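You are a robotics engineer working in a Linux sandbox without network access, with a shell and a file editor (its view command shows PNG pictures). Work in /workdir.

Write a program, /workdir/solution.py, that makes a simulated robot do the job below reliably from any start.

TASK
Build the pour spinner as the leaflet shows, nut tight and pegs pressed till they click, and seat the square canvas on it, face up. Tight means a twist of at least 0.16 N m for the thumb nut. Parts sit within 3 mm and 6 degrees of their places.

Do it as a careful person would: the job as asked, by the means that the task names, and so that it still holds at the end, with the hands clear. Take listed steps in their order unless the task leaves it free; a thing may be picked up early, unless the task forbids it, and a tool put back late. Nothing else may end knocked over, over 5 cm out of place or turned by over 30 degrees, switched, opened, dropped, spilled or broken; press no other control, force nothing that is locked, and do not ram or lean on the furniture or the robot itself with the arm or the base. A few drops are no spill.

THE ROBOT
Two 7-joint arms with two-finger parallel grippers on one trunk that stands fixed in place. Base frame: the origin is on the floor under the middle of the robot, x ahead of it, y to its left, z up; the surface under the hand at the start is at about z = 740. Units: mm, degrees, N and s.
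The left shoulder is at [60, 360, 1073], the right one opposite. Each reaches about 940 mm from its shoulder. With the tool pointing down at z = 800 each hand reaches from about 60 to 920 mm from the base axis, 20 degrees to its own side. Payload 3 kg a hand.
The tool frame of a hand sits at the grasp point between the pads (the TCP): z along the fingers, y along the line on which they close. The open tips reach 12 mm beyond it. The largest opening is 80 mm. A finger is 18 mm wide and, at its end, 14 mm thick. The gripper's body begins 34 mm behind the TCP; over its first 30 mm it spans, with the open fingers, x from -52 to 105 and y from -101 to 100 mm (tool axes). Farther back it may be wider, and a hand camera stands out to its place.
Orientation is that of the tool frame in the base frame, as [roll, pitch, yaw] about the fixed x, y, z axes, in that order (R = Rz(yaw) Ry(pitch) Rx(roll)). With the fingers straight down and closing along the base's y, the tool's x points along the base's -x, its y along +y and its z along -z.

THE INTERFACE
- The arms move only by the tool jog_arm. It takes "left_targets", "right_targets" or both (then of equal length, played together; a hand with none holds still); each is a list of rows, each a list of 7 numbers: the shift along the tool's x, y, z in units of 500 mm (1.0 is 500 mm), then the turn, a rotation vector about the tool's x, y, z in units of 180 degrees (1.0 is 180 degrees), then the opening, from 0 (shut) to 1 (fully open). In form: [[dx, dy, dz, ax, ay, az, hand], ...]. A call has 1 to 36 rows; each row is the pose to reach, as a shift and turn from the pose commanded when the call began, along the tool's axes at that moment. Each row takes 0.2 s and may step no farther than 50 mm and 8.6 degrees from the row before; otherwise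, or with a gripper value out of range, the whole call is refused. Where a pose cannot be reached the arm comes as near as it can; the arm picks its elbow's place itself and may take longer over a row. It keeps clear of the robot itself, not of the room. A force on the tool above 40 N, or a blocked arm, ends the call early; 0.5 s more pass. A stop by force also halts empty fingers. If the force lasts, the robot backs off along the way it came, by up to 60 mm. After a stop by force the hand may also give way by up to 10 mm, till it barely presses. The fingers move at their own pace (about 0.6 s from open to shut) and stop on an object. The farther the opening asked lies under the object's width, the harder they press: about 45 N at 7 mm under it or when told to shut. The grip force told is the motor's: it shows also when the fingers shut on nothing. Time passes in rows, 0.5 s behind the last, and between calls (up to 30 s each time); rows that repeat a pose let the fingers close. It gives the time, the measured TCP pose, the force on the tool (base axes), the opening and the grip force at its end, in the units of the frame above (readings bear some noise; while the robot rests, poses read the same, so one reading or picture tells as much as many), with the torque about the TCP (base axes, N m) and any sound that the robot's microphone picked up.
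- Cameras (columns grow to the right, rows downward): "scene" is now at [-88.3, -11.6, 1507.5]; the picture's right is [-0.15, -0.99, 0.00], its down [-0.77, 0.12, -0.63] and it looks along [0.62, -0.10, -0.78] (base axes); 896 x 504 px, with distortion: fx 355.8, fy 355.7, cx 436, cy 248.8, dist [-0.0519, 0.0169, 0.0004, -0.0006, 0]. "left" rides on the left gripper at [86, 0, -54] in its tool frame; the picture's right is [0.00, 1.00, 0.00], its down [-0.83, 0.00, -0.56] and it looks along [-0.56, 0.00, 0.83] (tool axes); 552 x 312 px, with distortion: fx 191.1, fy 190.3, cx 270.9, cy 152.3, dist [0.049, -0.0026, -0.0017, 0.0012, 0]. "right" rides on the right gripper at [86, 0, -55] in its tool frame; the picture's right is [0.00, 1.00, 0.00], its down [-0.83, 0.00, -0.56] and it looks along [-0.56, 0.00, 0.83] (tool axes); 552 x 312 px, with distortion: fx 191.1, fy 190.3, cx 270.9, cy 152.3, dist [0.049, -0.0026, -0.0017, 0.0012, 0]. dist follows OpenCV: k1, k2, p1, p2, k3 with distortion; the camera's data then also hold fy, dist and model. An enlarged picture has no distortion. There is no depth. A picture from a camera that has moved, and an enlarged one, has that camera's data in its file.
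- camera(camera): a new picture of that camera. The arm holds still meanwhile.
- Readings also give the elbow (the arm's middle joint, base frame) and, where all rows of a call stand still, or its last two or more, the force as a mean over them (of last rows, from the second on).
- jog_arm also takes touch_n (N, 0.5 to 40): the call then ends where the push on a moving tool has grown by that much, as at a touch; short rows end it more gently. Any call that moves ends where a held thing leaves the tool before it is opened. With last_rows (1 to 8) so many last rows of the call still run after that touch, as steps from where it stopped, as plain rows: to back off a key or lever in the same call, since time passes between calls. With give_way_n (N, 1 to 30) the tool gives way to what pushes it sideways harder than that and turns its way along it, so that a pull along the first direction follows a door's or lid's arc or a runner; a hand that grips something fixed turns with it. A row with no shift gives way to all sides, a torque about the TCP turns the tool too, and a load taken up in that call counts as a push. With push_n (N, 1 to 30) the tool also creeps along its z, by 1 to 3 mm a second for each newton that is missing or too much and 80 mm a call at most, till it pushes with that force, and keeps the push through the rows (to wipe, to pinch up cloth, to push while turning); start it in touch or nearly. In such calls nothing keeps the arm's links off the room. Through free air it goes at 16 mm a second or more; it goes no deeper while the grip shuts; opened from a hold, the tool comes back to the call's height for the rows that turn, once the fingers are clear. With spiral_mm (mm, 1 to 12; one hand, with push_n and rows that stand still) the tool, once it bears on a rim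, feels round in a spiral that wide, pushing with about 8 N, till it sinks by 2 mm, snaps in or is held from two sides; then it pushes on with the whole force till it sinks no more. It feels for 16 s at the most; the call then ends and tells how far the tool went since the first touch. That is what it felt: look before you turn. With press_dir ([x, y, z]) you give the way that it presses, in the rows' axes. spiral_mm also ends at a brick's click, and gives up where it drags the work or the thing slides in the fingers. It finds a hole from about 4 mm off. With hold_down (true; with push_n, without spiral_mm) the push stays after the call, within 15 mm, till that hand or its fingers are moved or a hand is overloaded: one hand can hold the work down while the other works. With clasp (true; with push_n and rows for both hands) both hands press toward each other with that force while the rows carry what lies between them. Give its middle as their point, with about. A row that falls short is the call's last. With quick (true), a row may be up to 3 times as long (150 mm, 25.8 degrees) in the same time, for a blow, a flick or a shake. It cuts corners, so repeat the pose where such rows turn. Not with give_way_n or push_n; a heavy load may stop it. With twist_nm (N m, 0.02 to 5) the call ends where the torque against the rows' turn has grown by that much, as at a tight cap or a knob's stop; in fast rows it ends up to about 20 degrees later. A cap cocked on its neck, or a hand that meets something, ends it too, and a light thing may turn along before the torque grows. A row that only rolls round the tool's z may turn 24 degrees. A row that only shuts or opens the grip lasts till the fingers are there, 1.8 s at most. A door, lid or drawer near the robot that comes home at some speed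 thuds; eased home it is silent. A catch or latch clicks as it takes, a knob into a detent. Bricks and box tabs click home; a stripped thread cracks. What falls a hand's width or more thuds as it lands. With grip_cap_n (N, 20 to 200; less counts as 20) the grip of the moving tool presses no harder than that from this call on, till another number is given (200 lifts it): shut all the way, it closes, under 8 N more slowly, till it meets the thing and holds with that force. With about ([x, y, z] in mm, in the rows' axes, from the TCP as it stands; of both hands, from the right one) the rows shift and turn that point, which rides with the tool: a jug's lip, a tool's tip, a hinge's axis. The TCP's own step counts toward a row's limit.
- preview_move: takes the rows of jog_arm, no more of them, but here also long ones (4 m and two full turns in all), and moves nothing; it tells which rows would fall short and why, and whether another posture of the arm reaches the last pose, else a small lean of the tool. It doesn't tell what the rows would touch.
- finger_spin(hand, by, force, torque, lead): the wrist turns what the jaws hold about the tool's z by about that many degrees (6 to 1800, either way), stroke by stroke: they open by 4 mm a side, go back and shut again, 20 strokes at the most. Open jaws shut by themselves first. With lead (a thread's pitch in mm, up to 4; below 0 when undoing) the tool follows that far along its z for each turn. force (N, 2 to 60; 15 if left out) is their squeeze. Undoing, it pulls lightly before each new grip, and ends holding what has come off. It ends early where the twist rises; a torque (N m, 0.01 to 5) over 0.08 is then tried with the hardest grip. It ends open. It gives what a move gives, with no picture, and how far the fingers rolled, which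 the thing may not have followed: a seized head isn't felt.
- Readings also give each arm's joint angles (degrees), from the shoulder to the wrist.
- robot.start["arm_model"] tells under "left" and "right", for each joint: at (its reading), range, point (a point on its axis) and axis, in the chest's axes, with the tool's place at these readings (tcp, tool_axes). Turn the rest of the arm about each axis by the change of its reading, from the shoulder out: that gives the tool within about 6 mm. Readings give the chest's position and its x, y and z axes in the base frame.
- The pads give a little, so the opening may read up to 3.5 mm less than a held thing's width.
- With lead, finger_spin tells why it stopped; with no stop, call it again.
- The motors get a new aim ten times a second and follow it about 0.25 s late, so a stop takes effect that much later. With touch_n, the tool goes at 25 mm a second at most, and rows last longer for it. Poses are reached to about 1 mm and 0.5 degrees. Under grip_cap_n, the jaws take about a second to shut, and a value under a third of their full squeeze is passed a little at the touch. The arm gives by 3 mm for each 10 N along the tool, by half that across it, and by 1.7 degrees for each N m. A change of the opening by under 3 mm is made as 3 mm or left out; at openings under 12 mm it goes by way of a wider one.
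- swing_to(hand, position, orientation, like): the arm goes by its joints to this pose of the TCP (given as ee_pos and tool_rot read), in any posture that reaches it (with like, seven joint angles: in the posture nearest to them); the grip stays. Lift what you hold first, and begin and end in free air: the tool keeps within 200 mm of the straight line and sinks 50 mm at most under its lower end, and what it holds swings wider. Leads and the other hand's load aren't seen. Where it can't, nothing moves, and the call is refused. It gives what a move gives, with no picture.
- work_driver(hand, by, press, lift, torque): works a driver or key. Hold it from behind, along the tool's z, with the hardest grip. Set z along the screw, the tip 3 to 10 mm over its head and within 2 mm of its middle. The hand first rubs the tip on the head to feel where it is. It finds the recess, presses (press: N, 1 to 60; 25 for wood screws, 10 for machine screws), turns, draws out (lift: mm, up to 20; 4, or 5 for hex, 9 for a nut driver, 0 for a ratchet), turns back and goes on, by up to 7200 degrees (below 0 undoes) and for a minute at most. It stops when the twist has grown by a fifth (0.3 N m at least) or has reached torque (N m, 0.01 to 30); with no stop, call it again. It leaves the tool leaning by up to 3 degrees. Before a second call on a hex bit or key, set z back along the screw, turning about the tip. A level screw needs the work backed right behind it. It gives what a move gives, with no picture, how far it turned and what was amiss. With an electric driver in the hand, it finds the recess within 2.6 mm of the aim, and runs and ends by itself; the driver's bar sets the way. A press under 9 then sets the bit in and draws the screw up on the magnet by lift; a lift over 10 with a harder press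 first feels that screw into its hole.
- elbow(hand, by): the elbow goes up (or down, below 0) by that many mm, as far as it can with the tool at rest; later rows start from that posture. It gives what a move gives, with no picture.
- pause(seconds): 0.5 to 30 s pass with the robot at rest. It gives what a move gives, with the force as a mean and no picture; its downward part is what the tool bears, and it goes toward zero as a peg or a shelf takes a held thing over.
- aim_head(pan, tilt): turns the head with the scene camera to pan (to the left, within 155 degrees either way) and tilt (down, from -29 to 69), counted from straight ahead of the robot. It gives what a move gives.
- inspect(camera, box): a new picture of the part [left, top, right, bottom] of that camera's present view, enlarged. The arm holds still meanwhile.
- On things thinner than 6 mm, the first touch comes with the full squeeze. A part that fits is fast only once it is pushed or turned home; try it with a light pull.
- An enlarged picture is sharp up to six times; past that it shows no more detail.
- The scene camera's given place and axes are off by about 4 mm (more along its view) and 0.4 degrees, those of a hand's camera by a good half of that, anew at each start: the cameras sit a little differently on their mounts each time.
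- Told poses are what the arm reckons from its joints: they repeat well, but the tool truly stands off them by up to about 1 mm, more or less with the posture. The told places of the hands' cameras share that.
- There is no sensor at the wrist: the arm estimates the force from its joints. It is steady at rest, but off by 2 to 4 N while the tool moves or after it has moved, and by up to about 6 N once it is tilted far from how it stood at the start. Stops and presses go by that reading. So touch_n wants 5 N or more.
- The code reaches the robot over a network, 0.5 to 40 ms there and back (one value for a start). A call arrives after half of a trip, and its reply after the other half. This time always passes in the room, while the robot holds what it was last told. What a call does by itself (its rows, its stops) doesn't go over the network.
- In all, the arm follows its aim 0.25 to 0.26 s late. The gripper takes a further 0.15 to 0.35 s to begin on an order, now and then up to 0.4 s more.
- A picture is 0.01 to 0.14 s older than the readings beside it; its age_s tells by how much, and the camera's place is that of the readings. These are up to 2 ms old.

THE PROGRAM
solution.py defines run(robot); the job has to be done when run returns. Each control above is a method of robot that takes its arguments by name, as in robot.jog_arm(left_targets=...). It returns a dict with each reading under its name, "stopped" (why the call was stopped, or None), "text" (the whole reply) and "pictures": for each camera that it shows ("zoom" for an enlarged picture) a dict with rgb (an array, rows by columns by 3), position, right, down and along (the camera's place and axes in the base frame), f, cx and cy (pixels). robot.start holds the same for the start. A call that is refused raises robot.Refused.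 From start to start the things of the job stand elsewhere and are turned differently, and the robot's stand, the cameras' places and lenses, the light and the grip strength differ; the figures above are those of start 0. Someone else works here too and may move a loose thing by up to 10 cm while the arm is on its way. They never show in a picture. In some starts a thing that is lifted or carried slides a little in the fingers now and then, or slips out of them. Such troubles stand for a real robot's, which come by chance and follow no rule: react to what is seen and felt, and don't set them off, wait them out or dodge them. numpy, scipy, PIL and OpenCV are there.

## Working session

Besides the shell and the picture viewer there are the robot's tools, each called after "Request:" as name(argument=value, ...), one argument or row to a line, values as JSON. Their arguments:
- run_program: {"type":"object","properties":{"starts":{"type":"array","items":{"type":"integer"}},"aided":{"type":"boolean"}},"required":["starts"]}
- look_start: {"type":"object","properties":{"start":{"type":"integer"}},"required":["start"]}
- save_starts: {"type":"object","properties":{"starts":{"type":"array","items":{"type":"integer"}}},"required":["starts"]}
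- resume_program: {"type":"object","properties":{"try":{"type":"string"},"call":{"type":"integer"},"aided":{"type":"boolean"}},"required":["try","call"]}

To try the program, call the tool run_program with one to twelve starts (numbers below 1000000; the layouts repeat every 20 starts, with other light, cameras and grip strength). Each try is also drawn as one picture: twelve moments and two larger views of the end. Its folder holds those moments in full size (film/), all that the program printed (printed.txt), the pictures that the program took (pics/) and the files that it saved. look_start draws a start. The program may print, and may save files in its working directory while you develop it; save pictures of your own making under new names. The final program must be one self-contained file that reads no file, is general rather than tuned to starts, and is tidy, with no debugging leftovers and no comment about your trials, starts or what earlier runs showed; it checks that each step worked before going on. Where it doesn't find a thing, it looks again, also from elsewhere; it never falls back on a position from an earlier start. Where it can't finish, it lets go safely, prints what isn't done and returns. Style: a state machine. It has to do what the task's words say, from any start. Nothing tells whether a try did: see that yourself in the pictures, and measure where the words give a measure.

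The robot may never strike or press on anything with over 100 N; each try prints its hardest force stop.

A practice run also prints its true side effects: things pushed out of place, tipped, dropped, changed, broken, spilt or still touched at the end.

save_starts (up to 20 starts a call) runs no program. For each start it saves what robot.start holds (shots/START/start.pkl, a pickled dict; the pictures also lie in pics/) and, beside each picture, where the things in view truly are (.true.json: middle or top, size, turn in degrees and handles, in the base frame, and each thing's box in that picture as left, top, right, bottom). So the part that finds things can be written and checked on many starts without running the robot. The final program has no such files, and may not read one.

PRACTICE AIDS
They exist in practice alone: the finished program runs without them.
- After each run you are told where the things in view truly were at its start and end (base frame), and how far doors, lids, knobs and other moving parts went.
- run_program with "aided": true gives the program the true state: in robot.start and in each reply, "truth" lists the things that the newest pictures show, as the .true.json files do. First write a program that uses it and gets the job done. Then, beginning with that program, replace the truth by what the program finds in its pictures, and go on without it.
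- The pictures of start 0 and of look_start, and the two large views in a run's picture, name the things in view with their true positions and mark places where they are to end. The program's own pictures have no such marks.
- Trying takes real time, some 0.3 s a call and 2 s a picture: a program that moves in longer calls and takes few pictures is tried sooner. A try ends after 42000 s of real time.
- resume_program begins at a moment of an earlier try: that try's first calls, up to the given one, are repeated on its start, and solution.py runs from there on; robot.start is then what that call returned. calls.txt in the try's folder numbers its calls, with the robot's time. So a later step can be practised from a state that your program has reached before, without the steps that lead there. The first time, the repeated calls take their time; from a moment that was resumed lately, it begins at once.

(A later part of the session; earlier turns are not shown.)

```bash
cd /workdir && cat src/70_job.py
```

```text
# ------------------------------------------------------------------ the job

PALM_DEPTH, SAME_GRASP = 34.0, 20.0
NUT_TORQUES = (0.27, 0.27, 0.27, 0.24, 0.22, 0.2, 0.2, 0.2)
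GRIPPED_PRESS, FULL_PRESS, ROUND_SPIKE = 22, 33, 13.0
AIM_SPREAD = (0, 0, 0.4, -0.4, 0, 0.8, -0.8)
MOVES_PER_STEP = 120


class State(Enum):
    SURVEY = auto()
    NEXT_STEP = auto()
    APPROACH = auto()
    GRASP = auto()
    SET_DOWN = auto()
    OFFER = auto()
    INSERT = auto()
    SCREW_DOWN = auto()
    PRESS_HOME = auto()
    LIFT_OFF = auto()
    LET_GO = auto()
    CHECK = auto()
    REFASTEN = auto()
    TAKE_CANVAS = auto()
    SEAT_CANVAS = auto()
    CHECK_CANVAS = auto()
    RECOVER = auto()
    REVIEW = auto()
    SEARCH = auto()
    EXAMINE = auto()
    MAKE_ROOM = auto()
    FINISH = auto()
    DONE = auto()


class Builder(Worker):
    """The state machine. Each state is the method of the same name, and returns the state to go on with."""

    def __init__(self, robot):
        super().__init__(robot)
        self.plan = self.trouble = None
        self.moves, self.misses, self.fastened = 0, 0, False
        self.shifted, self.clues, self.failed_grasps = [], [], []

    def run(self, state=State.SURVEY):
        while state is not State.DONE:
            self.moves += 1
            if self.moves > MOVES_PER_STEP:
                state = State.FINISH
            try:
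                state = getattr(self, state.name.lower())()
            except (Trouble, self.robot.Refused) as trouble:
                self.trouble, state = trouble, State.RECOVER

    # -------------------------------------------------------------- taking a part

    def survey(self):
        for arm in self.arms:
            arm.move(arm.aim.at_height(arm.parking.p[2]), arm.parking)
        for pan in (None, -25, 10):
            if pan is not None:
                self.robot.aim_head(pan=pan, tilt=48)
            seen = find_flat(self.head.look_wide(), "base", BENCH_GUESS)
            if seen.score > 0.7:
                break
        else:
            raise Trouble("the base is not to be seen")
        views = self.overlook(seen.pose.p)
        self.bench = Bench(level(refine(SHAPES["base"], seen.pose, views[-1:], ROUND_ON_SUPPORT, reach=20).pose.p))
        base = level(self.measure_base())
        self.head.agree(level(seen.pose.p), base)
        self.bench = bench = Bench(base)
        self.park()
        views.insert(0, self.work_area())
        heights = carve_heights(views, bench.z)
        leaflet = refine(SHAPES["leaflet"], find_leaflet(heights, base).pose, views, ON_SUPPORT, reach=10).pose
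        canvas = find_flat(views[0], "canvas", bench.z + REST_TOP).pose
        canvas = refine(SHAPES["canvas"], canvas, views, ON_SUPPORT, reach=6).pose
        bench.leaflet, bench.rest = Thing("leaflet", leaflet), Thing("rest", canvas.at_height(bench.z))
        bench.loose.append(Thing("canvas", canvas))
        self.take_stock(views)
        bench.set_clutter(heights)
        return State.NEXT_STEP

    def in_the_way(self):
        """Small parts that the finished cross would keep the hand from."""
        base = self.bench.base.pose.p
        cross = [Thing("blue arm", level(base + UP * SEATS["canvas"], yaw)) for yaw in (45, -45)]
        return [part for part in self.bench.loose
                if part.kind in FASTENERS and part not in self.shifted and norm(part.middle - base) < 215
                and all(cost > 1 for cost, *_ in Planner(self.bench, part, self.fitter, cross).grasps())]

    def choose(self, part):
        """Plans a grasp. It favours the one that the hand hovers over, and shuns those that were tried in vain."""
        def dislike(grasp):
            elsewhere = max(grasp.raised(HOVER).gap(self.arm.aim)) > SAME_GRASP
            return 4 * elsewhere + 8 * sum(max(grasp.gap(tried)) < SAME_GRASP for tried in self.failed_grasps)

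        shift = part.stray or part.kind != STEPS[self.step]
        return Planner(self.bench, part, self.fitter).plan(self.arms, shift, dislike)

    def next_step(self):
        if self.step == len(STEPS):
            return State.FINISH
        kind = STEPS[self.step]
        parts = (kind == "blue arm" and self.in_the_way()) or self.bench.stock(kind)
        if not parts:
            return State.SEARCH
        if kind == "canvas":
            self.part = parts[0]
            return State.TAKE_CANVAS

        def effort(part):
            plan = self.choose(part)
            return (not part.stray, part.pose.tilt > 4, plan.cost) if plan else (math.inf,)

        self.part = min(parts, key=effort)
        return State.APPROACH

    def approach(self):
        """Hovers over the part and looks at it again, for it may have been moved."""
        part = self.part
        self.plan = first = self.choose(part)
        if first is None:
            return State.MAKE_ROOM if part.stray else self.doubt(part)
        self.use(first.arm)
        self.travel(first.grasp.raised(HOVER), first.width + JAW_PLAY)
        view = self.look_at(part.corners, 18)
        something_there = colour_share(view, part.kind, part.pose) > 0.4
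        if part.stray:
            return State.GRASP
        pose = self.locate(part, view)
        if pose is None and something_there:
            return self.doubt(part)
        if pose is None:
            self.empty_places.append(part.middle)
            return State.SEARCH
        part.pose = pose
        self.plan = self.choose(part)
        if self.plan and self.plan.arm is self.arm and max(self.plan.grasp.gap(first.grasp)) < SAME_GRASP:
            return State.GRASP
        self.failed_grasps.append(first.grasp)
        return State.APPROACH

    def grasp(self):
        arm, part, grasp, width = self.arm, self.part, self.plan.grasp, self.plan.width
        self.failed_grasps.append(grasp)
        arm.opening = min(width + JAW_PLAY, WIDE_OPEN)
        arm.move(grasp.raised(HOVER), grasp.raised(32), step=15)
        if arm.feel(grasp, step=3 if part.stray else 5, force=8) > 3 + 2 * part.stray:
            raise Trouble("the fingers met something on their way down")
        arm.grip(*((width / 3, width + 8) if part.stray else (width - 5, width + 3)))
        self.failed_grasps.pop()
        self.grip, self.fastened = Pose(arm.pose.p, grasp.R).inv() @ part.pose, False
        if not part.stray:
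            self.withdraw()
        elif not self.ease_up(HOVER):
            raise Trouble(f"the {part.kind} is caught")
        return State.OFFER if self.plan.release is None else State.SET_DOWN

    def set_down(self):
        """Sets the held part down in the open, as upright as can be, or lays the canvas back on its rest."""
        arm, part, bench = self.arm, self.part, self.bench
        if part.kind == "canvas":
            self.lay_canvas(edges_of(bench.rest.pose.raised(REST_TOP)), bench.rest.corners, bench.terrain(part))
            return State.NEXT_STEP
        _, release = Planner(bench, part, self.fitter).release(arm, arm.joints, arm.aim, self.grip, round(arm.width))
        if release is None:
            raise Trouble("there is no room to set the part down")
        self.travel(release.raised(26))
        arm.feel(release, step=3)
        part.pose, part.stray = arm.pose @ self.grip, False
        arm.open(round(arm.width) + 2 * JAW_PLAY, rows=3)
        if part.pose.tilt < 35:
            part.pose = level(part.pose.p, part.pose.yaw).at_height(bench.z)
        self.withdraw()
        self.shifted.append(part)
        return State.NEXT_STEP if part.corners[:, 2].min() < bench.z + 10 else State.SEARCH

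    # -------------------------------------------------------------- fitting it

    @property
    def pin_top(self):
        return SEATS["peg"] + STUD_HEIGHT if self.part.kind == "peg" else SPINDLE_TOP

    def offer(self):
        """Holds the part over its pin, and measures both."""
        kind, taken = self.part.kind, self.grip
        if kind in ("peg", *ARMS):
            self.seat = self.free_seats(kind)[0]
            self.travel(self.holding_at(self.pin_top + 22) @ Pose((0, 45 * (kind == "blue arm"), 0)))
            self.look_at_cross()
        self.seat = self.free_seats(kind)[0]
        self.travel(self.holding_at(self.pin_top + 22))
        held = (self.arm.pose @ self.grip)(self.part.shape.corners.clip(-35, 35))
        view = self.arm.look_at(np.vstack([held, self.seat.at_height(self.bench.z + SPINDLE_SHOULDER).p]), 14)
        if not self.measure_grip(view) or taken.gap(self.grip)[1] > (4 if kind in FASTENERS else 12):
            return State.SET_DOWN
        if kind in FASTENERS and not self.measure_pin(view) and kind == "peg":
            return self.missed()
        return State.INSERT

    def missed(self):
        self.misses += 1
        if self.misses % 4 == 0:
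            raise Trouble(f"the {self.part.kind} does not find its pin")
        return State.OFFER

    def insert(self):
        """Leads the part onto its pin. The palm keeps the ring from being led home; it slides the last bit."""
        arm, kind = self.arm, self.part.kind
        aside = Pose((AIM_SPREAD[self.misses % len(AIM_SPREAD)], 0, 0))
        arm.home_in(self.holding_at(self.pin_top + 1.2) @ aside, self.grip.p, 0.25 if kind in FASTENERS else 0.45)
        arm.heard = ""
        depth = max(SEATS[kind] - 1, SPINDLE_TOP + 2.5 - PALM_DEPTH - self.grip.p[2])
        self.lower_to(depth)
        if kind == "peg":
            return State.PRESS_HOME
        entered = SPINDLE_TOP - 2 if kind == "nut" else depth + 3.5
        for radius in (2.5, 2.5, 3.5, 2.5):
            if self.height_held() > entered:
                arm.rub(radius)
                self.lower_to(depth)
        if self.height_held() > entered:
            return State.LIFT_OFF
        return State.SCREW_DOWN if kind == "nut" else State.LET_GO

    def screw_down(self):
        """The nut is tight when the twist rises at the thread's end. An earlier rise has to come twice in a row."""
        turned, rose_before = 0.0, False
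        for torque in NUT_TORQUES:
            rolled, rose = self.arm.spin(1800, force=15, torque=torque)
            turned += rolled
            if self.height_held() < SEATS["nut"] - 6:
                break
            if rose and (rose_before or turned > THREAD_DEGREES):
                self.fastened = True
                return State.LET_GO
            rose_before = rose
        raise Trouble("the nut did not come tight")

    def press_home(self):
        """Pushes the peg till it is heard to snap in. The cross tips a little, and the hand leans with it."""
        arm, axis, start = self.arm, self.bench.base.pose.p, self.arm.aim
        lean = turn(2.0 * unit(np.cross(UP, self.seat.p - axis)))
        limit = GRIPPED_PRESS if arm.held_width else FULL_PRESS
        arm.jog([start.turned(lean, self.seat.p).raised(-3)] * 2)
        for _ in range(14):
            snapped = "snap" in arm.heard
            arm.jog([arm.aim.raised(-depth) for depth in (1, 2, 2.5 + 1.5 * snapped)])
            beside_hole = arm.force[2] > 9 and self.height_held() > SEATS["peg"] + 1.5
            if snapped or beside_hole or arm.stopped or norm(arm.force) > limit:
                break
        arm.follow([start], 3)
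        self.fastened = "snap" in arm.heard
        if not self.fastened:
            return State.LIFT_OFF if beside_hole and arm.held_width else State.LET_GO
        arm.follow([self.holding_at(SEATS["peg"])], 2)
        self.swing(-wrap(bearing(self.seat.p - axis) - 45, 90))
        return State.LET_GO

    def lift_off(self):
        """Takes the part back up, to aim anew. One that holds on to its pin is left there."""
        self.arm.jog([self.arm.aim.raised(3)])
        if not self.ease_up(self.pin_top + 8 - self.height_held()):
            self.arm.jog([self.arm.aim.raised(-4)])
            return State.LET_GO
        self.arm.settle()
        return self.missed()

    def let_go(self):
        self.part.pose = self.arm.pose @ self.grip
        self.arm.open(WIDTHS[self.part.kind] + JAW_PLAY)
        self.withdraw(self.bench.z + 135 - self.arm.aim.p[2])
        self.arm.settle()
        return State.CHECK

    def check(self):
        """Looks whether the part sits on its pin, and how high. The spinner may have swung meanwhile."""
        part, axis = self.part, self.bench.base.pose.p
        seat = level(self.seat.p, part.pose.yaw)
        view = self.look_at(seat(part.shape.corners), 12)
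        guesses = [seat.turned(turn(UP * swung), axis).raised(rise)
                   for rise, swung in product(range(0, 16, 3), (0, -2, 2, -4, 4, -6, 6))]
        fit = refine_any(part.shape, guesses, [view], ON_PIN, enough=0.7)
        if part.kind == "peg" and fit.score > 0.5:
            self.follow_swing(wrap(bearing(fit.pose.p - axis) - bearing(seat.p - axis)))
        offset = fit.pose.p - self.seat.p
        if fit.score < 0.5 or norm(offset[:2]) > 4 or colour_share(view, part.kind, fit.pose) < 0.5:
            raise Trouble(f"the {part.kind} does not sit on its pin")
        part.pose, home = level(fit.pose.p, fit.pose.yaw), offset[2] < 3
        if part.kind in FASTENERS and not (home and self.fastened):
            return State.REFASTEN
        if not home:
            part.stray = True
            return State.APPROACH
        part.pose = level(self.seat.p, fit.pose.yaw)
        return self.step_done()

    def refasten(self):
        """Returns to a part that is on its pin but not fast: round the nut, or onto the shoulder of the peg."""
        arm, is_nut, height = self.arm, self.part.kind == "nut", self.part.pose.p[2] - self.bench.z
        self.seat = level(self.part.pose.p, self.seat.yaw).at_height(self.seat.p[2])
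        self.grip = Pose(UP * (FINGERTIP + (2 if is_nut else PEG_BODY)), fingers_down(0)).inv()
        self.travel(self.holding_at(height + 25), WIDTHS["nut"] + JAW_PLAY if is_nut else ROUND_SPIKE)
        arm.home_in(self.holding_at(height + 14), self.grip.p, 0.45)
        arm.heard = ""
        self.lower_to(height if is_nut else SEATS["peg"] - 1)
        if is_nut and self.fastened:
            arm.spin(-720, force=30)
        return State.SCREW_DOWN if is_nut else State.PRESS_HOME

    def step_done(self):
        self.bench.loose.remove(self.part)
        self.bench.fitted.append(self.part)
        self.step, self.moves, self.misses, self.fastened = self.step + 1, 0, 0, False
        self.empty_places, self.failed_grasps = [], []
        return State.NEXT_STEP

    # -------------------------------------------------------------- the canvas

    def take_canvas(self):
        """A canvas that has strayed from its rest is laid back on it first, so that the cross can be seen."""
        arm, bench, canvas = self.fitter, self.bench, self.part
        self.use(arm)
        if not canvas.stray:
            self.measure_spinner()
            if abs(wrap(self.drift(), 90)) > 5:
                self.turn_cross(-wrap(self.drift(), 90))
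                return State.TAKE_CANVAS
            self.measure_canvas(ON_SUPPORT)
        options = [Scoop(cost + abs(along - 9) / 5 + flip / 15 + 4 * slant, frame, edge_hold(along, flip), slant)
                   for cost, frame in edges_of(canvas.pose)
                   for along, flip, slant in product((9, -9, 22, -22, 36, -36, 62, -62), (0, 180), (0, 0.8))]
        self.plan = way = plan_scoop(arm, options, (canvas if canvas.stray else bench.rest).corners, bench.terrain(canvas))
        if way is None:
            return State.MAKE_ROOM
        self.travel(way.beside.raised(30), WIDE_OPEN)
        if not canvas.stray:
            self.calibrate_head()
        if arm.feel(way.beside, way.under, step=5, force=10) > 3 or arm.feel(way.pinch, step=5, force=12) > 3:
            raise Trouble("the hand met something at the canvas")
        arm.jog([arm.aim] * 8, np.linspace(WIDE_OPEN, CANVAS_THICKNESS + 2, 8))
        arm.grip(CANVAS_THICKNESS - 5, CANVAS_THICKNESS + 3)
        self.grip = way.hold.inv()
        if canvas.corners[:, 2].min() < bench.z + REST_TOP - 8:
            arm.feel(arm.aim @ Pose(-UP * 30), step=5, force=10)
        self.withdraw(30)
        return State.SET_DOWN if canvas.stray or abs(way.hold.p[1]) > 40 else State.SEAT_CANVAS

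    def lay_canvas(self, places, support, terrain):
        """Lays the canvas down, far side first, in the handiest of several poses, or else back where it was."""
        arm, canvas, hold = self.arm, self.part, self.plan.hold
        way = plan_scoop(arm, [Scoop(cost, frame, hold) for cost, frame in places], support, terrain) or self.plan
        tipped = way.pinch @ hold.inv()
        self.travel(tipped.raised(22) @ self.grip.inv())
        canvas.pose = arm.pose @ self.grip
        views = [arm.look_wide(), self.head.look_at(canvas.corners, 25)]
        guesses = [arm.pose @ Pose(UP * out, turn((0, twist, 0))) @ self.grip
                   for twist, out in product((0, -4, 4, -8, 8, -14, 14), (4, 10))]
        fit = refine_any(canvas.shape, guesses, views, (9, 1.5, 9, 2, 9, 1), axes=arm.pose.R, reach=6)
        self.grip = arm.pose.inv() @ fit.pose
        pinch = tipped @ self.grip.inv()
        arm.move(pinch.raised(13), step=8)
        arm.settle()
        arm.feel(pinch.raised(11), pinch, step=2, force=5)
        arm.open(WIDE_OPEN, rows=10)
        canvas.pose, canvas.stray = way.canvas, False
        arm.feel(way.under, way.beside, step=5, force=10)
        self.withdraw(40)

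    def seat_canvas(self):
        self.seat = self.free_seats("canvas")[0]
        pegs = shape_of(thing for thing in self.bench.fitted if thing.kind == "peg")
        self.lay_canvas([(0, self.seat)], pegs.corners, self.bench.ground(self.part))
        return State.CHECK_CANVAS

    def check_canvas(self):
        """The canvas lies level and low enough only with all four pegs in the corners of its frame."""
        self.use(self.fitter)
        self.measure_canvas(ANYWHERE)
        if norm(self.part.pose.p - self.seat.p) < 3 and self.part.pose.tilt < 1.5:
            return self.step_done()
        self.part.stray = True
        return State.TAKE_CANVAS

    # -------------------------------------------------------------- setbacks and the end

    def free_hand(self):
        """Opens the hand and draws it back along its fingers, then up."""
        arm = self.arm
        at_canvas = angle_between(arm.aim.R[:, 2], -UP) > CAMERA_UP + 3
        arm.open(WIDE_OPEN if at_canvas else round(arm.width) + 4 + JAW_PLAY * bool(arm.held_width))
        arm.settle()
        arm.feel(arm.aim @ Pose(-UP * (35 if at_canvas else 2)), step=5, force=12)
        self.withdraw(max(0.0, self.bench.z + 135 - arm.aim.p[2]))

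    def recover(self):
        if self.bench is None or self.bench.rest is None:
            return State.SURVEY
        if self.arm.held_width and self.ease_up(20):
            self.set_down()
        else:
            self.free_hand()
        return State.REVIEW

    def review(self):
        """After a setback, neither the spinner nor the part need be where they were."""
        if STEPS[self.step:] == ("canvas",):
            self.bench.loose.clear()
            return State.SEARCH
        self.measure_spinner()
        return self.doubt(self.part) if self.part in self.bench.loose and self.bench.rides(self.part) else State.SEARCH

    def doubt(self, part):
        self.bench.loose.remove(part)
        self.clues = [(part.kind, part.middle)]
        return State.EXAMINE

    def search(self):
        """Looks with the head, then with both hands, and at last for a part's colour and in the hidden corners."""
        bench, base = self.bench, self.bench.base.pose.p
        self.withdraw(max(0.0, bench.z + 220 - self.arm.aim.p[2]))
        self.park()
        views = [self.work_area()]
        self.take_stock(views)
        if self.missing():
            views += self.overlook(base)
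            self.take_stock(views)
        if not self.missing():
            return State.NEXT_STEP
        kind = self.missing()[0]
        bulk = Bulk(views, kind, max(shades(kind)[:2]), bench.lookalikes(kind), base + AREA_START, base + AREA_END, 6)
        nooks = [self.free_seats(kind)[0].p] + [base + 70 * heading(yaw) + UP * 20 for yaw in range(0, 360, 90)]
        nooks += [bench.rest.pose(70 * heading(yaw) + UP * 12) for yaw in range(0, 360, 90)]
        self.clues = [(kind, place) for place in bulk.clumps(bench.vacant)[:4] + nooks if self.worth_a_look(place)]
        if self.clues:
            return State.EXAMINE
        self.trouble = f"a {kind} is not to be found"
        self.moves += MOVES_PER_STEP // 3
        self.empty_places.clear()
        return State.NEXT_STEP

    def examine(self):
        """Looks from all sides at a place where a part may lie askew."""
        bench, (kind, place) = self.bench, self.clues.pop(0)
        views = self.look_round(place, SHAPES[kind].radius)
        fit = self.identify(kind, place, views)
        if fit.score < (0.5 if kind in GREY_KINDS else 0.42):
            self.empty_places.append(place)
            return State.EXAMINE if self.clues else State.SEARCH
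        self.part = part = Thing(kind, fit.pose, stray=True)
        bench.loose.append(part)
        if kind in ("ring", "canvas") and part.pose.tilt > 90:
            part.pose = part.pose.turned(turn(180 * part.pose.R[:, 0]), part.middle)
        for seat in self.free_seats(kind) if kind == STEPS[self.step] else []:
            if norm((part.pose.p - seat.p)[:2]) < 4 and abs(part.pose.p[2] - seat.p[2]) < 15 and part.pose.tilt < 8:
                return self.check_again(seat)
        if kind == "canvas":
            part.stray = part.pose.tilt > 2 or abs(part.pose.p[2] - bench.z - REST_TOP) > 3
            for view in views:
                view.cover = shape_of([part])
            with suppress(Trouble):
                self.measure_cross(views)
        return State.NEXT_STEP

    def check_again(self, seat):
        self.seat = seat
        if self.part.kind == "canvas":
            return State.CHECK_CANVAS
        self.use(self.fitter)
        self.travel(Pose(seat.p, fingers_down(seat.yaw)).at_height(self.bench.z + 135))
        return State.CHECK

    def make_room(self):
        """For a part that the hand cannot get round: turns the cross, or pushes the part or the canvas away."""
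        bench, part = self.bench, self.part
        offset, home = part.middle - bench.base.pose.p, (bench.rest.pose.p - part.middle) * (1, 1, 0)
        if bench.cross and norm(offset[:2]) < 150:
            angle = wrap(bearing(offset) - bench.cross[0].pose.yaw - 45, 90)
            if abs(angle) > 8 and offset[2] < SEATS["blue arm"]:
                self.turn_cross(angle)
                return State.NEXT_STEP
        ways, length = ([unit(home)], norm(home)) if part.kind == "canvas" else (map(heading, range(0, 360, 20)), 50)
        stroke = Planner(bench, part, self.fitter).stroke(self.arms, ways, length)
        for canvas in bench.stock("canvas"):
            way = bench.rest.pose.R[:, 1] * np.sign(home @ bench.rest.pose.R[:, 1])
            length = REST_HALF_WIDTH - 11 - (canvas.pose.p - bench.rest.pose.p) @ way
            if stroke is None and length > 8 and norm(part.middle - canvas.middle) < CANVAS_HALF + 60:
                stroke, part = Planner(bench, canvas, self.fitter).stroke(self.arms, [way], length), canvas
        if stroke is None:
            self.trouble = f"the hand cannot get at a {self.part.kind}"
            self.shifted.append(self.part)
            self.moves += MOVES_PER_STEP // 4
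            return State.SEARCH if self.part.kind == STEPS[self.step] else State.NEXT_STEP
        self.use(stroke.arm)
        self.travel(stroke.start.raised(30), 0)
        self.arm.feel(stroke.start, stroke.end, step=4, force=8)
        part.pose = part.pose.shifted((self.arm.pose.p - stroke.start.p) * (0.9, 0.9, 0))
        self.withdraw()
        return State.REVIEW

    def finish(self):
        if self.step < len(STEPS):
            print(f"Not fitted: {', '.join(STEPS[self.step:])}. Last trouble: {self.trouble}.")
        for last_move in (self.put_back, self.lower_and_open, self.park) if self.bench else ():
            with suppress(Trouble, self.robot.Refused):
                last_move()
        return State.DONE

    def put_back(self):
        if self.arm.held_width:
            self.recover()

    def lower_and_open(self):
        if self.arm.held_width:
            self.arm.feel(self.arm.aim.at_height(self.bench.z))
            self.free_hand()


def run(robot):
    Builder(robot).run()
```

```bash
cd /workdir && cat src/65_work.py
```

```text
# ------------------------------------------------------------------ moving about and measuring

STEPS = ("ring", "hub", "blue arm", "orange arm", "nut", "peg", "peg", "peg", "peg", "canvas")
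FASTENERS = ("nut", "peg")

# The hand's yaw for fitting each part, which lays the cross out as the leaflet shows it.
FITTING_YAWS = {"ring": 45, "hub": 45, "blue arm": -45, "orange arm": 45, "nut": 135}


def convincing(kind, fit):
    return fit.score > (0.7 if kind in ("hub", "canvas") else 0.75)


def overhead(point):
    """The hand's pose for a picture of something large from above."""
    return Pose(point + (-25, 0, 130), fingers_down(0) @ turn((0, 15, 0)))


class Worker:
    """The robot at its bench. The right arm fits the parts, the left one fetches what the right cannot take.

    Only one arm works at a time. Part is the thing being worked on, grip its pose in the
    tool frame and seat the pose in which it belongs.
    """

    def __init__(self, robot):
        self.robot = robot
        self.head, self.fitter, self.helper = Head(robot), Arm(robot, "right"), Arm(robot, "left")
        self.arms, self.arm = (self.fitter, self.helper), self.fitter
        self.bench = self.part = self.grip = self.seat = None
        self.step = 0
        self.empty_places = []

    def travel(self, goal, opening=None):
        """Takes the working arm to a pose, over all that stands on the bench."""
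        arm = self.arm
        arm.opening = arm.opening if opening is None else min(opening, WIDE_OPEN)
        body = hand_cloud(round(max(arm.width, arm.opening)))
        if arm.held_width:
            body = np.vstack([body, self.grip(self.part.shape.cloud)])
        terrain = self.bench.terrain(self.part if arm.held_width else None)
        path = arm.chain.sweep(arm.aim, goal, 22 if arm.held_width else 36)
        needed = vec(*(pose.p[2] + max(0.0, terrain.lift(pose(body), 22) + 14) for pose in path))
        needed = np.max([needed, np.append(needed[1:], 0), np.append(0, needed[:-1])], axis=0)
        heights = np.minimum(np.maximum.accumulate(needed), np.maximum.accumulate(needed[::-1])[::-1])
        arm.move(*map(Pose.at_height, path, heights), goal, step=28 if arm.held_width else 45)
        arm.settle()

    def park(self):
        self.travel(self.arm.parking)
        self.arm.straighten()

    def use(self, arm):
        if arm is not self.arm:
            self.park()
            self.arm = arm

    def withdraw(self, height=HOVER):
        self.arm.move(self.arm.aim.raised(height), step=20)

    def ease_up(self, height):
        """Lifts a part that may be caught on something. Tells whether it came free."""
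        return self.arm.feel(self.arm.aim.raised(height), step=2.5, force=9) < 3

    def swing(self, degrees):
        """Leads the cross round with the hand."""
        axis, start = self.bench.base.pose.p, self.arm.aim
        angles = np.linspace(0, degrees, 2 + int(abs(degrees) / 1.5))
        self.arm.follow([start.turned(turn(UP * angle), axis) for angle in angles[1:]], 4)
        self.follow_swing(degrees)

    def follow_swing(self, degrees):
        self.bench.spin(degrees)
        self.seat = self.seat.turned(turn(UP * degrees), self.bench.base.pose.p)

    def turn_cross(self, degrees):
        """Sets the fingers astride an arm of the cross and turns it."""
        self.use(self.fitter)
        arm, axis = self.arm, self.bench.base.pose.p
        easy = arm.chain.easy_yaw(axis) - degrees / 2
        yaw = easy + wrap(self.bench.cross[0].pose.yaw - easy, 180)
        astride = Pose(axis + UP * SEATS["nut"] - 55 * heading(yaw), fingers_down(yaw))
        self.travel(astride.raised(35), WIDTHS["blue arm"] + JAW_PLAY)
        if arm.feel(astride, step=4) > 3:
            raise Trouble("the fingers met something at the cross")
        arm.jog([arm.aim] * 4, WIDTHS["blue arm"] + np.linspace(JAW_PLAY, 2.5, 4))
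        self.swing(degrees)
        arm.settle()
        self.withdraw()

    def drift(self):
        """How far the fitted parts have turned from where the leaflet shows them."""
        return next((wrap(thing.pose.yaw - FITTING_YAWS[kind], period) for kind, period in (("blue arm", 180), ("hub", 90))
                     for thing in self.bench.fitted if thing.kind == kind), 0)

    def free_seats(self, kind):
        """Where a part of a kind can go, turned as the hand is to hold it."""
        axis, drift = self.bench.base.pose.p + UP * SEATS[kind], self.drift()
        if kind == "canvas":
            return [level(axis, 90 + wrap(drift, 90))]
        if kind != "peg":
            return [level(axis, FITTING_YAWS[kind] + (kind != "nut") * drift)]
        studs = [level(axis + STUD_REACH * heading(yaw + drift), wrap(yaw + drift - 90, 180) + 90)
                 for yaw in (45, 135, 225, 315)]
        return [stud for stud in studs if all(norm(stud.p - thing.pose.p) > 20 for thing in self.bench.fitted)]

    def holding_at(self, height):
        """The hand's pose that holds the part square over its seat, with its underside at a height over the bench."""
        tool = self.seat.at_height(self.bench.z + height) @ self.grip.inv()
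        spin = wrap(self.seat.yaw - hand_yaw(tool))
        if self.part.kind in ("hub", *ARMS):
            spin = 90 * round(spin / 90)
        return tool.turned(turn(UP * spin), self.seat.p)

    def height_held(self):
        return (self.arm.pose @ self.grip).p[2] - self.bench.z

    def lower_to(self, height):
        """Lowers the held part till its underside is at a height or it meets something."""
        self.arm.feel(self.arm.aim.raised(height - self.height_held()), step=2.5)
        self.part.pose = self.arm.pose @ self.grip

    # -------------------------------------------------------------- looking

    def look_at(self, points, margin):
        """An enlarged picture by the working hand, which knows what the fitted parts hide."""
        view = self.arm.look_at(points, margin)
        view.cover.add(shape_of(self.bench.fitted), Pose(), edges=False)
        return view

    def look_round(self, point, radius):
        """Enlarged pictures of a place from all the sides that the nearer hand can get to."""
        self.use(min(self.arms, key=lambda arm: norm(arm.chain.shoulder - point) + 40 * (arm is self.helper)))
        arm, terrain, views = self.arm, self.bench.terrain(), []
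        for yaw in arm.chain.easy_yaw(point) + vec(-135, -65, 0, 65, 135):
            pose = Pose(point + UP * (60 + radius) - 0.7 * radius * heading(yaw), fingers_down(yaw))
            pose = pose.raised(max(0.0, terrain.lift(pose(hand_cloud(WIDE_OPEN)), 22) + 14))
            if reach_cost(arm, arm.joints, pose, terrain)[1] is not None:
                self.travel(pose, WIDE_OPEN)
                views.append(self.look_at(point + radius * vec(*product((-0.7, 0.7), repeat=3)), 35))
                views[-1].cover.add(shape_of(self.bench.loose), Pose(), edges=False)
        return views

    def vantages(self, base):
        """High places from which the hands overlook the bench."""
        places = ((self.helper, -120, 330, 0), (self.helper, 40, 260, -60), (self.fitter, -60, -250, 0),
                  (self.fitter, -20, 0, 20))
        for arm, ahead, left, yaw in places:
            out = (base + (ahead, left, 0) - arm.chain.shoulder) * (1, 1, 0)
            place = arm.chain.shoulder + unit(out) * min(norm(out), 680)
            yield arm, Pose(place, fingers_down(yaw) @ turn((0, 20, 0))).at_height(base[2] + 320)

    def overlook(self, base):
        """From parking: wide pictures by both hands. The fitter stays over the base."""
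        views = []
        for arm, pose in self.vantages(base):
            if arm is not self.arm:
                self.arm.move(self.arm.parking)
                self.arm = arm
            arm.opening = WIDE_OPEN / 2
            arm.move(pose)
            arm.settle()
            if not arm.calibrated:
                arm.calibrate()
            views.append(arm.look_wide())
        return views

    def work_area(self):
        corners = product((AREA_START[0], AREA_END[0]), (-430, AREA_END[1]), [0])
        return self.head.look_at(self.bench.base.pose(list(corners)), 0)

    def worth_a_look(self, place):
        return all(norm((place - empty)[:2]) > 15 for empty in self.empty_places)

    def missing(self):
        return [kind for kind, count in Counter(STEPS[self.step:]).items() if len(self.bench.stock(kind)) < count]

    def take_stock(self, views):
        """Lists the parts on the bare bench anew; later pictures make up for what the first does not show."""
        def wanted(place):
            return place[0] < farthest and self.worth_a_look(place) and not lookalikes.hides(place[None], view.pose.p)[0]

        bench, farthest = self.bench, self.bench.base.pose.p[0] + AREA_END[0]
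        bench.loose = bench.stock("canvas")
        for view, kind in product(views, Counter(STEPS[self.step:-1])):
            lookalikes = bench.lookalikes(kind)
            for fit in find_parts(view, kind, bench.z, wanted) if kind in self.missing() else []:
                part = Thing(kind, fit.pose)
                if kind in self.missing() and bench.vacant((part.corners + part.middle) / 2).mean() > 0.9:
                    bench.loose.append(part)

    def locate(self, part, view):
        """The exact pose of a part that should lie on the bare bench under the hand, or None."""
        seen = find_parts(view, part.kind, self.bench.z, lambda place: norm(place - part.middle) < 25)
        guesses = [fit.pose for fit in seen] + around(part.pose, 6)
        fit = refine_any(part.shape, guesses, [view], ON_SUPPORT, reach=4)
        return fit.pose if fit.score > max(0.66, 1.5 - colour_share(view, part.kind, fit.pose)) else None

    def identify(self, kind, place, views):
        """The best fit of a further part of a kind, however it lies, in pictures from all round a place."""
        bench, shape, reach = self.bench, SHAPES[kind], SHAPES[kind].radius + 45
        fits = [refine(shape, Pose(seat.p, R), views, ON_PIN)
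                for seat in self.free_seats(kind) if norm(seat.p - place) < reach for R in resting_turns(kind)[0]]
        fits += [refine(shape, fit.pose, views, ANYWHERE) for view in views for fit in find_parts(
            view, kind, bench.z, lambda spot: norm(spot - place) < 45 and bench.vacant(spot[None])[0])]
        for shade in shades(kind)[-2:]:
            bulk = Bulk(views, kind, shade, bench.lookalikes(kind), vec(*place[:2] - reach, bench.z - 3), place + reach,
                        2 + shape.radius / 50)
            fits += map(bulk.fit, bulk.clumps(bench.vacant)[:2])
        return best_fit(fits)

    def measure_base(self):
        base, views = self.bench.base, []
        pose = base.pose
        for yaw in (0, 90):
            self.travel(Pose(pose.p + UP * 130, fingers_down(yaw)))
            views.append(self.look_at(pose(base.shape.corners), 10))
            pose = refine(base.shape, pose, views, ROUND_ON_SUPPORT, reach=6).pose
            views.append(self.look_at(pose([UP * 60, UP * SPINDLE_TOP]), 12))
        fit = refine(base.shape, pose, views, UNTURNED)
        if fit.score < 0.5:
            raise Trouble("the base does not show clearly")
        return fit.pose.p

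    def measure_cross(self, views):
        """Follows the fitted parts round, as far as they have turned on the spindle.

        Their edges tell the turn but for quarter turns, which their colours decide.
        """
        fitted, axis = self.bench.fitted, self.bench.base.pose
        rotor = shape_of(fitted, axis)

        def likeness(yaw):
            return sum(np.sum(2 * colour_hits(view, thing.kind, thing.pose.turned(turn(UP * yaw), axis.p)) - 1)
                       for view, thing in product(views, fitted) if thing.kind not in GREY_KINDS) - abs(wrap(yaw)) / 6

        guesses = [level(axis.p, yaw) for yaw in sorted(range(-44, 45, 4), key=abs)]
        fit = refine_any(rotor, guesses, views, ON_PIN, enough=0.6, reach=4)
        yaw = max((fit.pose.yaw + quarter for quarter in (0, 90, -90, 180)), key=likeness)
        fit = refine_any(rotor, around(level(axis.p, yaw), 3), views, (3, 3, 0.1, 0.3, 0.3, 10))
        if fit.score < 0.45:
            raise Trouble("the spinner does not show clearly")
        self.bench.spin(fit.pose.yaw)
        middle = fit.pose(UP * SEATS["peg"])
        if norm((middle - axis.p)[:2]) > 1.8:
            self.bench.move_base(middle)

    def look_at_cross(self):
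        view = self.arm.look_at(shape_of(self.bench.fitted).corners, 25)
        if self.arm.held_width:
            view.cover.add(self.part.shape, self.arm.pose @ self.grip, edges=False)
        self.measure_cross([view])

    def measure_spinner(self):
        """With an empty hand: sees whether the base has been shifted, and how the cross is turned."""
        self.use(self.fitter)
        bench, base = self.bench, self.bench.base
        self.travel(overhead(base.pose.p + UP * 50), WIDE_OPEN)
        guesses = around(base.pose, 8) + [find_flat(self.arm.look_wide(), "base", bench.z).pose]
        fit = refine_any(base.shape, guesses, [self.arm.look_at(base.corners, 40)], ROUND_ON_SUPPORT, reach=6)
        shifted = norm(fit.pose.p - base.pose.p) > 2.5
        if shifted:
            bench.move_base(fit.pose.p)
        if len(bench.fitted) > 1:
            self.look_at_cross()
        if shifted:
            bench.move_base(self.measure_base())

    def calibrate_head(self):
        axis = self.bench.base.pose
        rotor = shape_of(self.bench.fitted, axis)
        view = self.head.look_at(axis(rotor.corners), 15)
        fit = refine_any(rotor, around(axis, 2.5), [view], (20, 20, 5, 0.01, 0.01, 20), reach=2)
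        if fit.score > 0.35:
            self.head.agree(fit.pose, axis)

    def measure_grip(self, view):
        """Sees how the part sits in the fingers now, for it may have slid. Tells whether it shows clearly."""
        tool, shape = self.arm.pose, self.part.shape
        fit = refine(shape, tool @ self.grip, [view], (5, 0.5, 0.05, 0.05, 0.05, 0.3), tool.R)
        if fit.score < 0.85:
            guesses = [tool @ Pose((along, 0, down), turn((0, pitch, 0))) @ self.grip
                       for along, down, pitch in product((-6, 0, 6), (0, 2.5, 5), (-12, 0, 12))]
            slid = refine_any(shape, guesses, [view], (9, 0.5, 9, 0.3, 15, 0.3), axes=tool.R)
            fit = slid if slid.score > fit.score + 0.08 else fit
        self.grip = tool.inv() @ fit.pose
        view.cover.add(shape, fit.pose, edges=False)
        return convincing(self.part.kind, fit)

    def measure_pin(self, view):
        """Moves the seat onto the spindle or stud as it shows beside the held part. Tells whether it does."""
        carriers = self.bench.cross if self.part.kind == "peg" else [self.bench.base]
        carrier = min(carriers, key=lambda thing: abs(thing.pose.inv()(self.seat.p)[1]))
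        view.cover.add(shape_of(thing for thing in self.bench.fitted if thing is not carrier), Pose(), edges=False)
        fit = refine_any(carrier.shape, around(carrier.pose, 2.5), [view], (2, 2, 0.02, 0.02, 0.02, 1.5), reach=2)
        if fit.score > 0.6:
            self.seat = fit.pose @ carrier.pose.inv() @ self.seat
        return fit.score > 0.6

    def measure_canvas(self, freedom):
        canvas = self.part
        self.travel(overhead(canvas.middle), WIDE_OPEN)
        view = self.arm.look_at(canvas.corners, 20)
        fit = refine_any(canvas.shape, around(canvas.pose, 10), [view], freedom, enough=0.8, reach=8)
        if not convincing("canvas", fit):
            raise Trouble("the canvas is not where it was")
        canvas.pose = fit.pose
```

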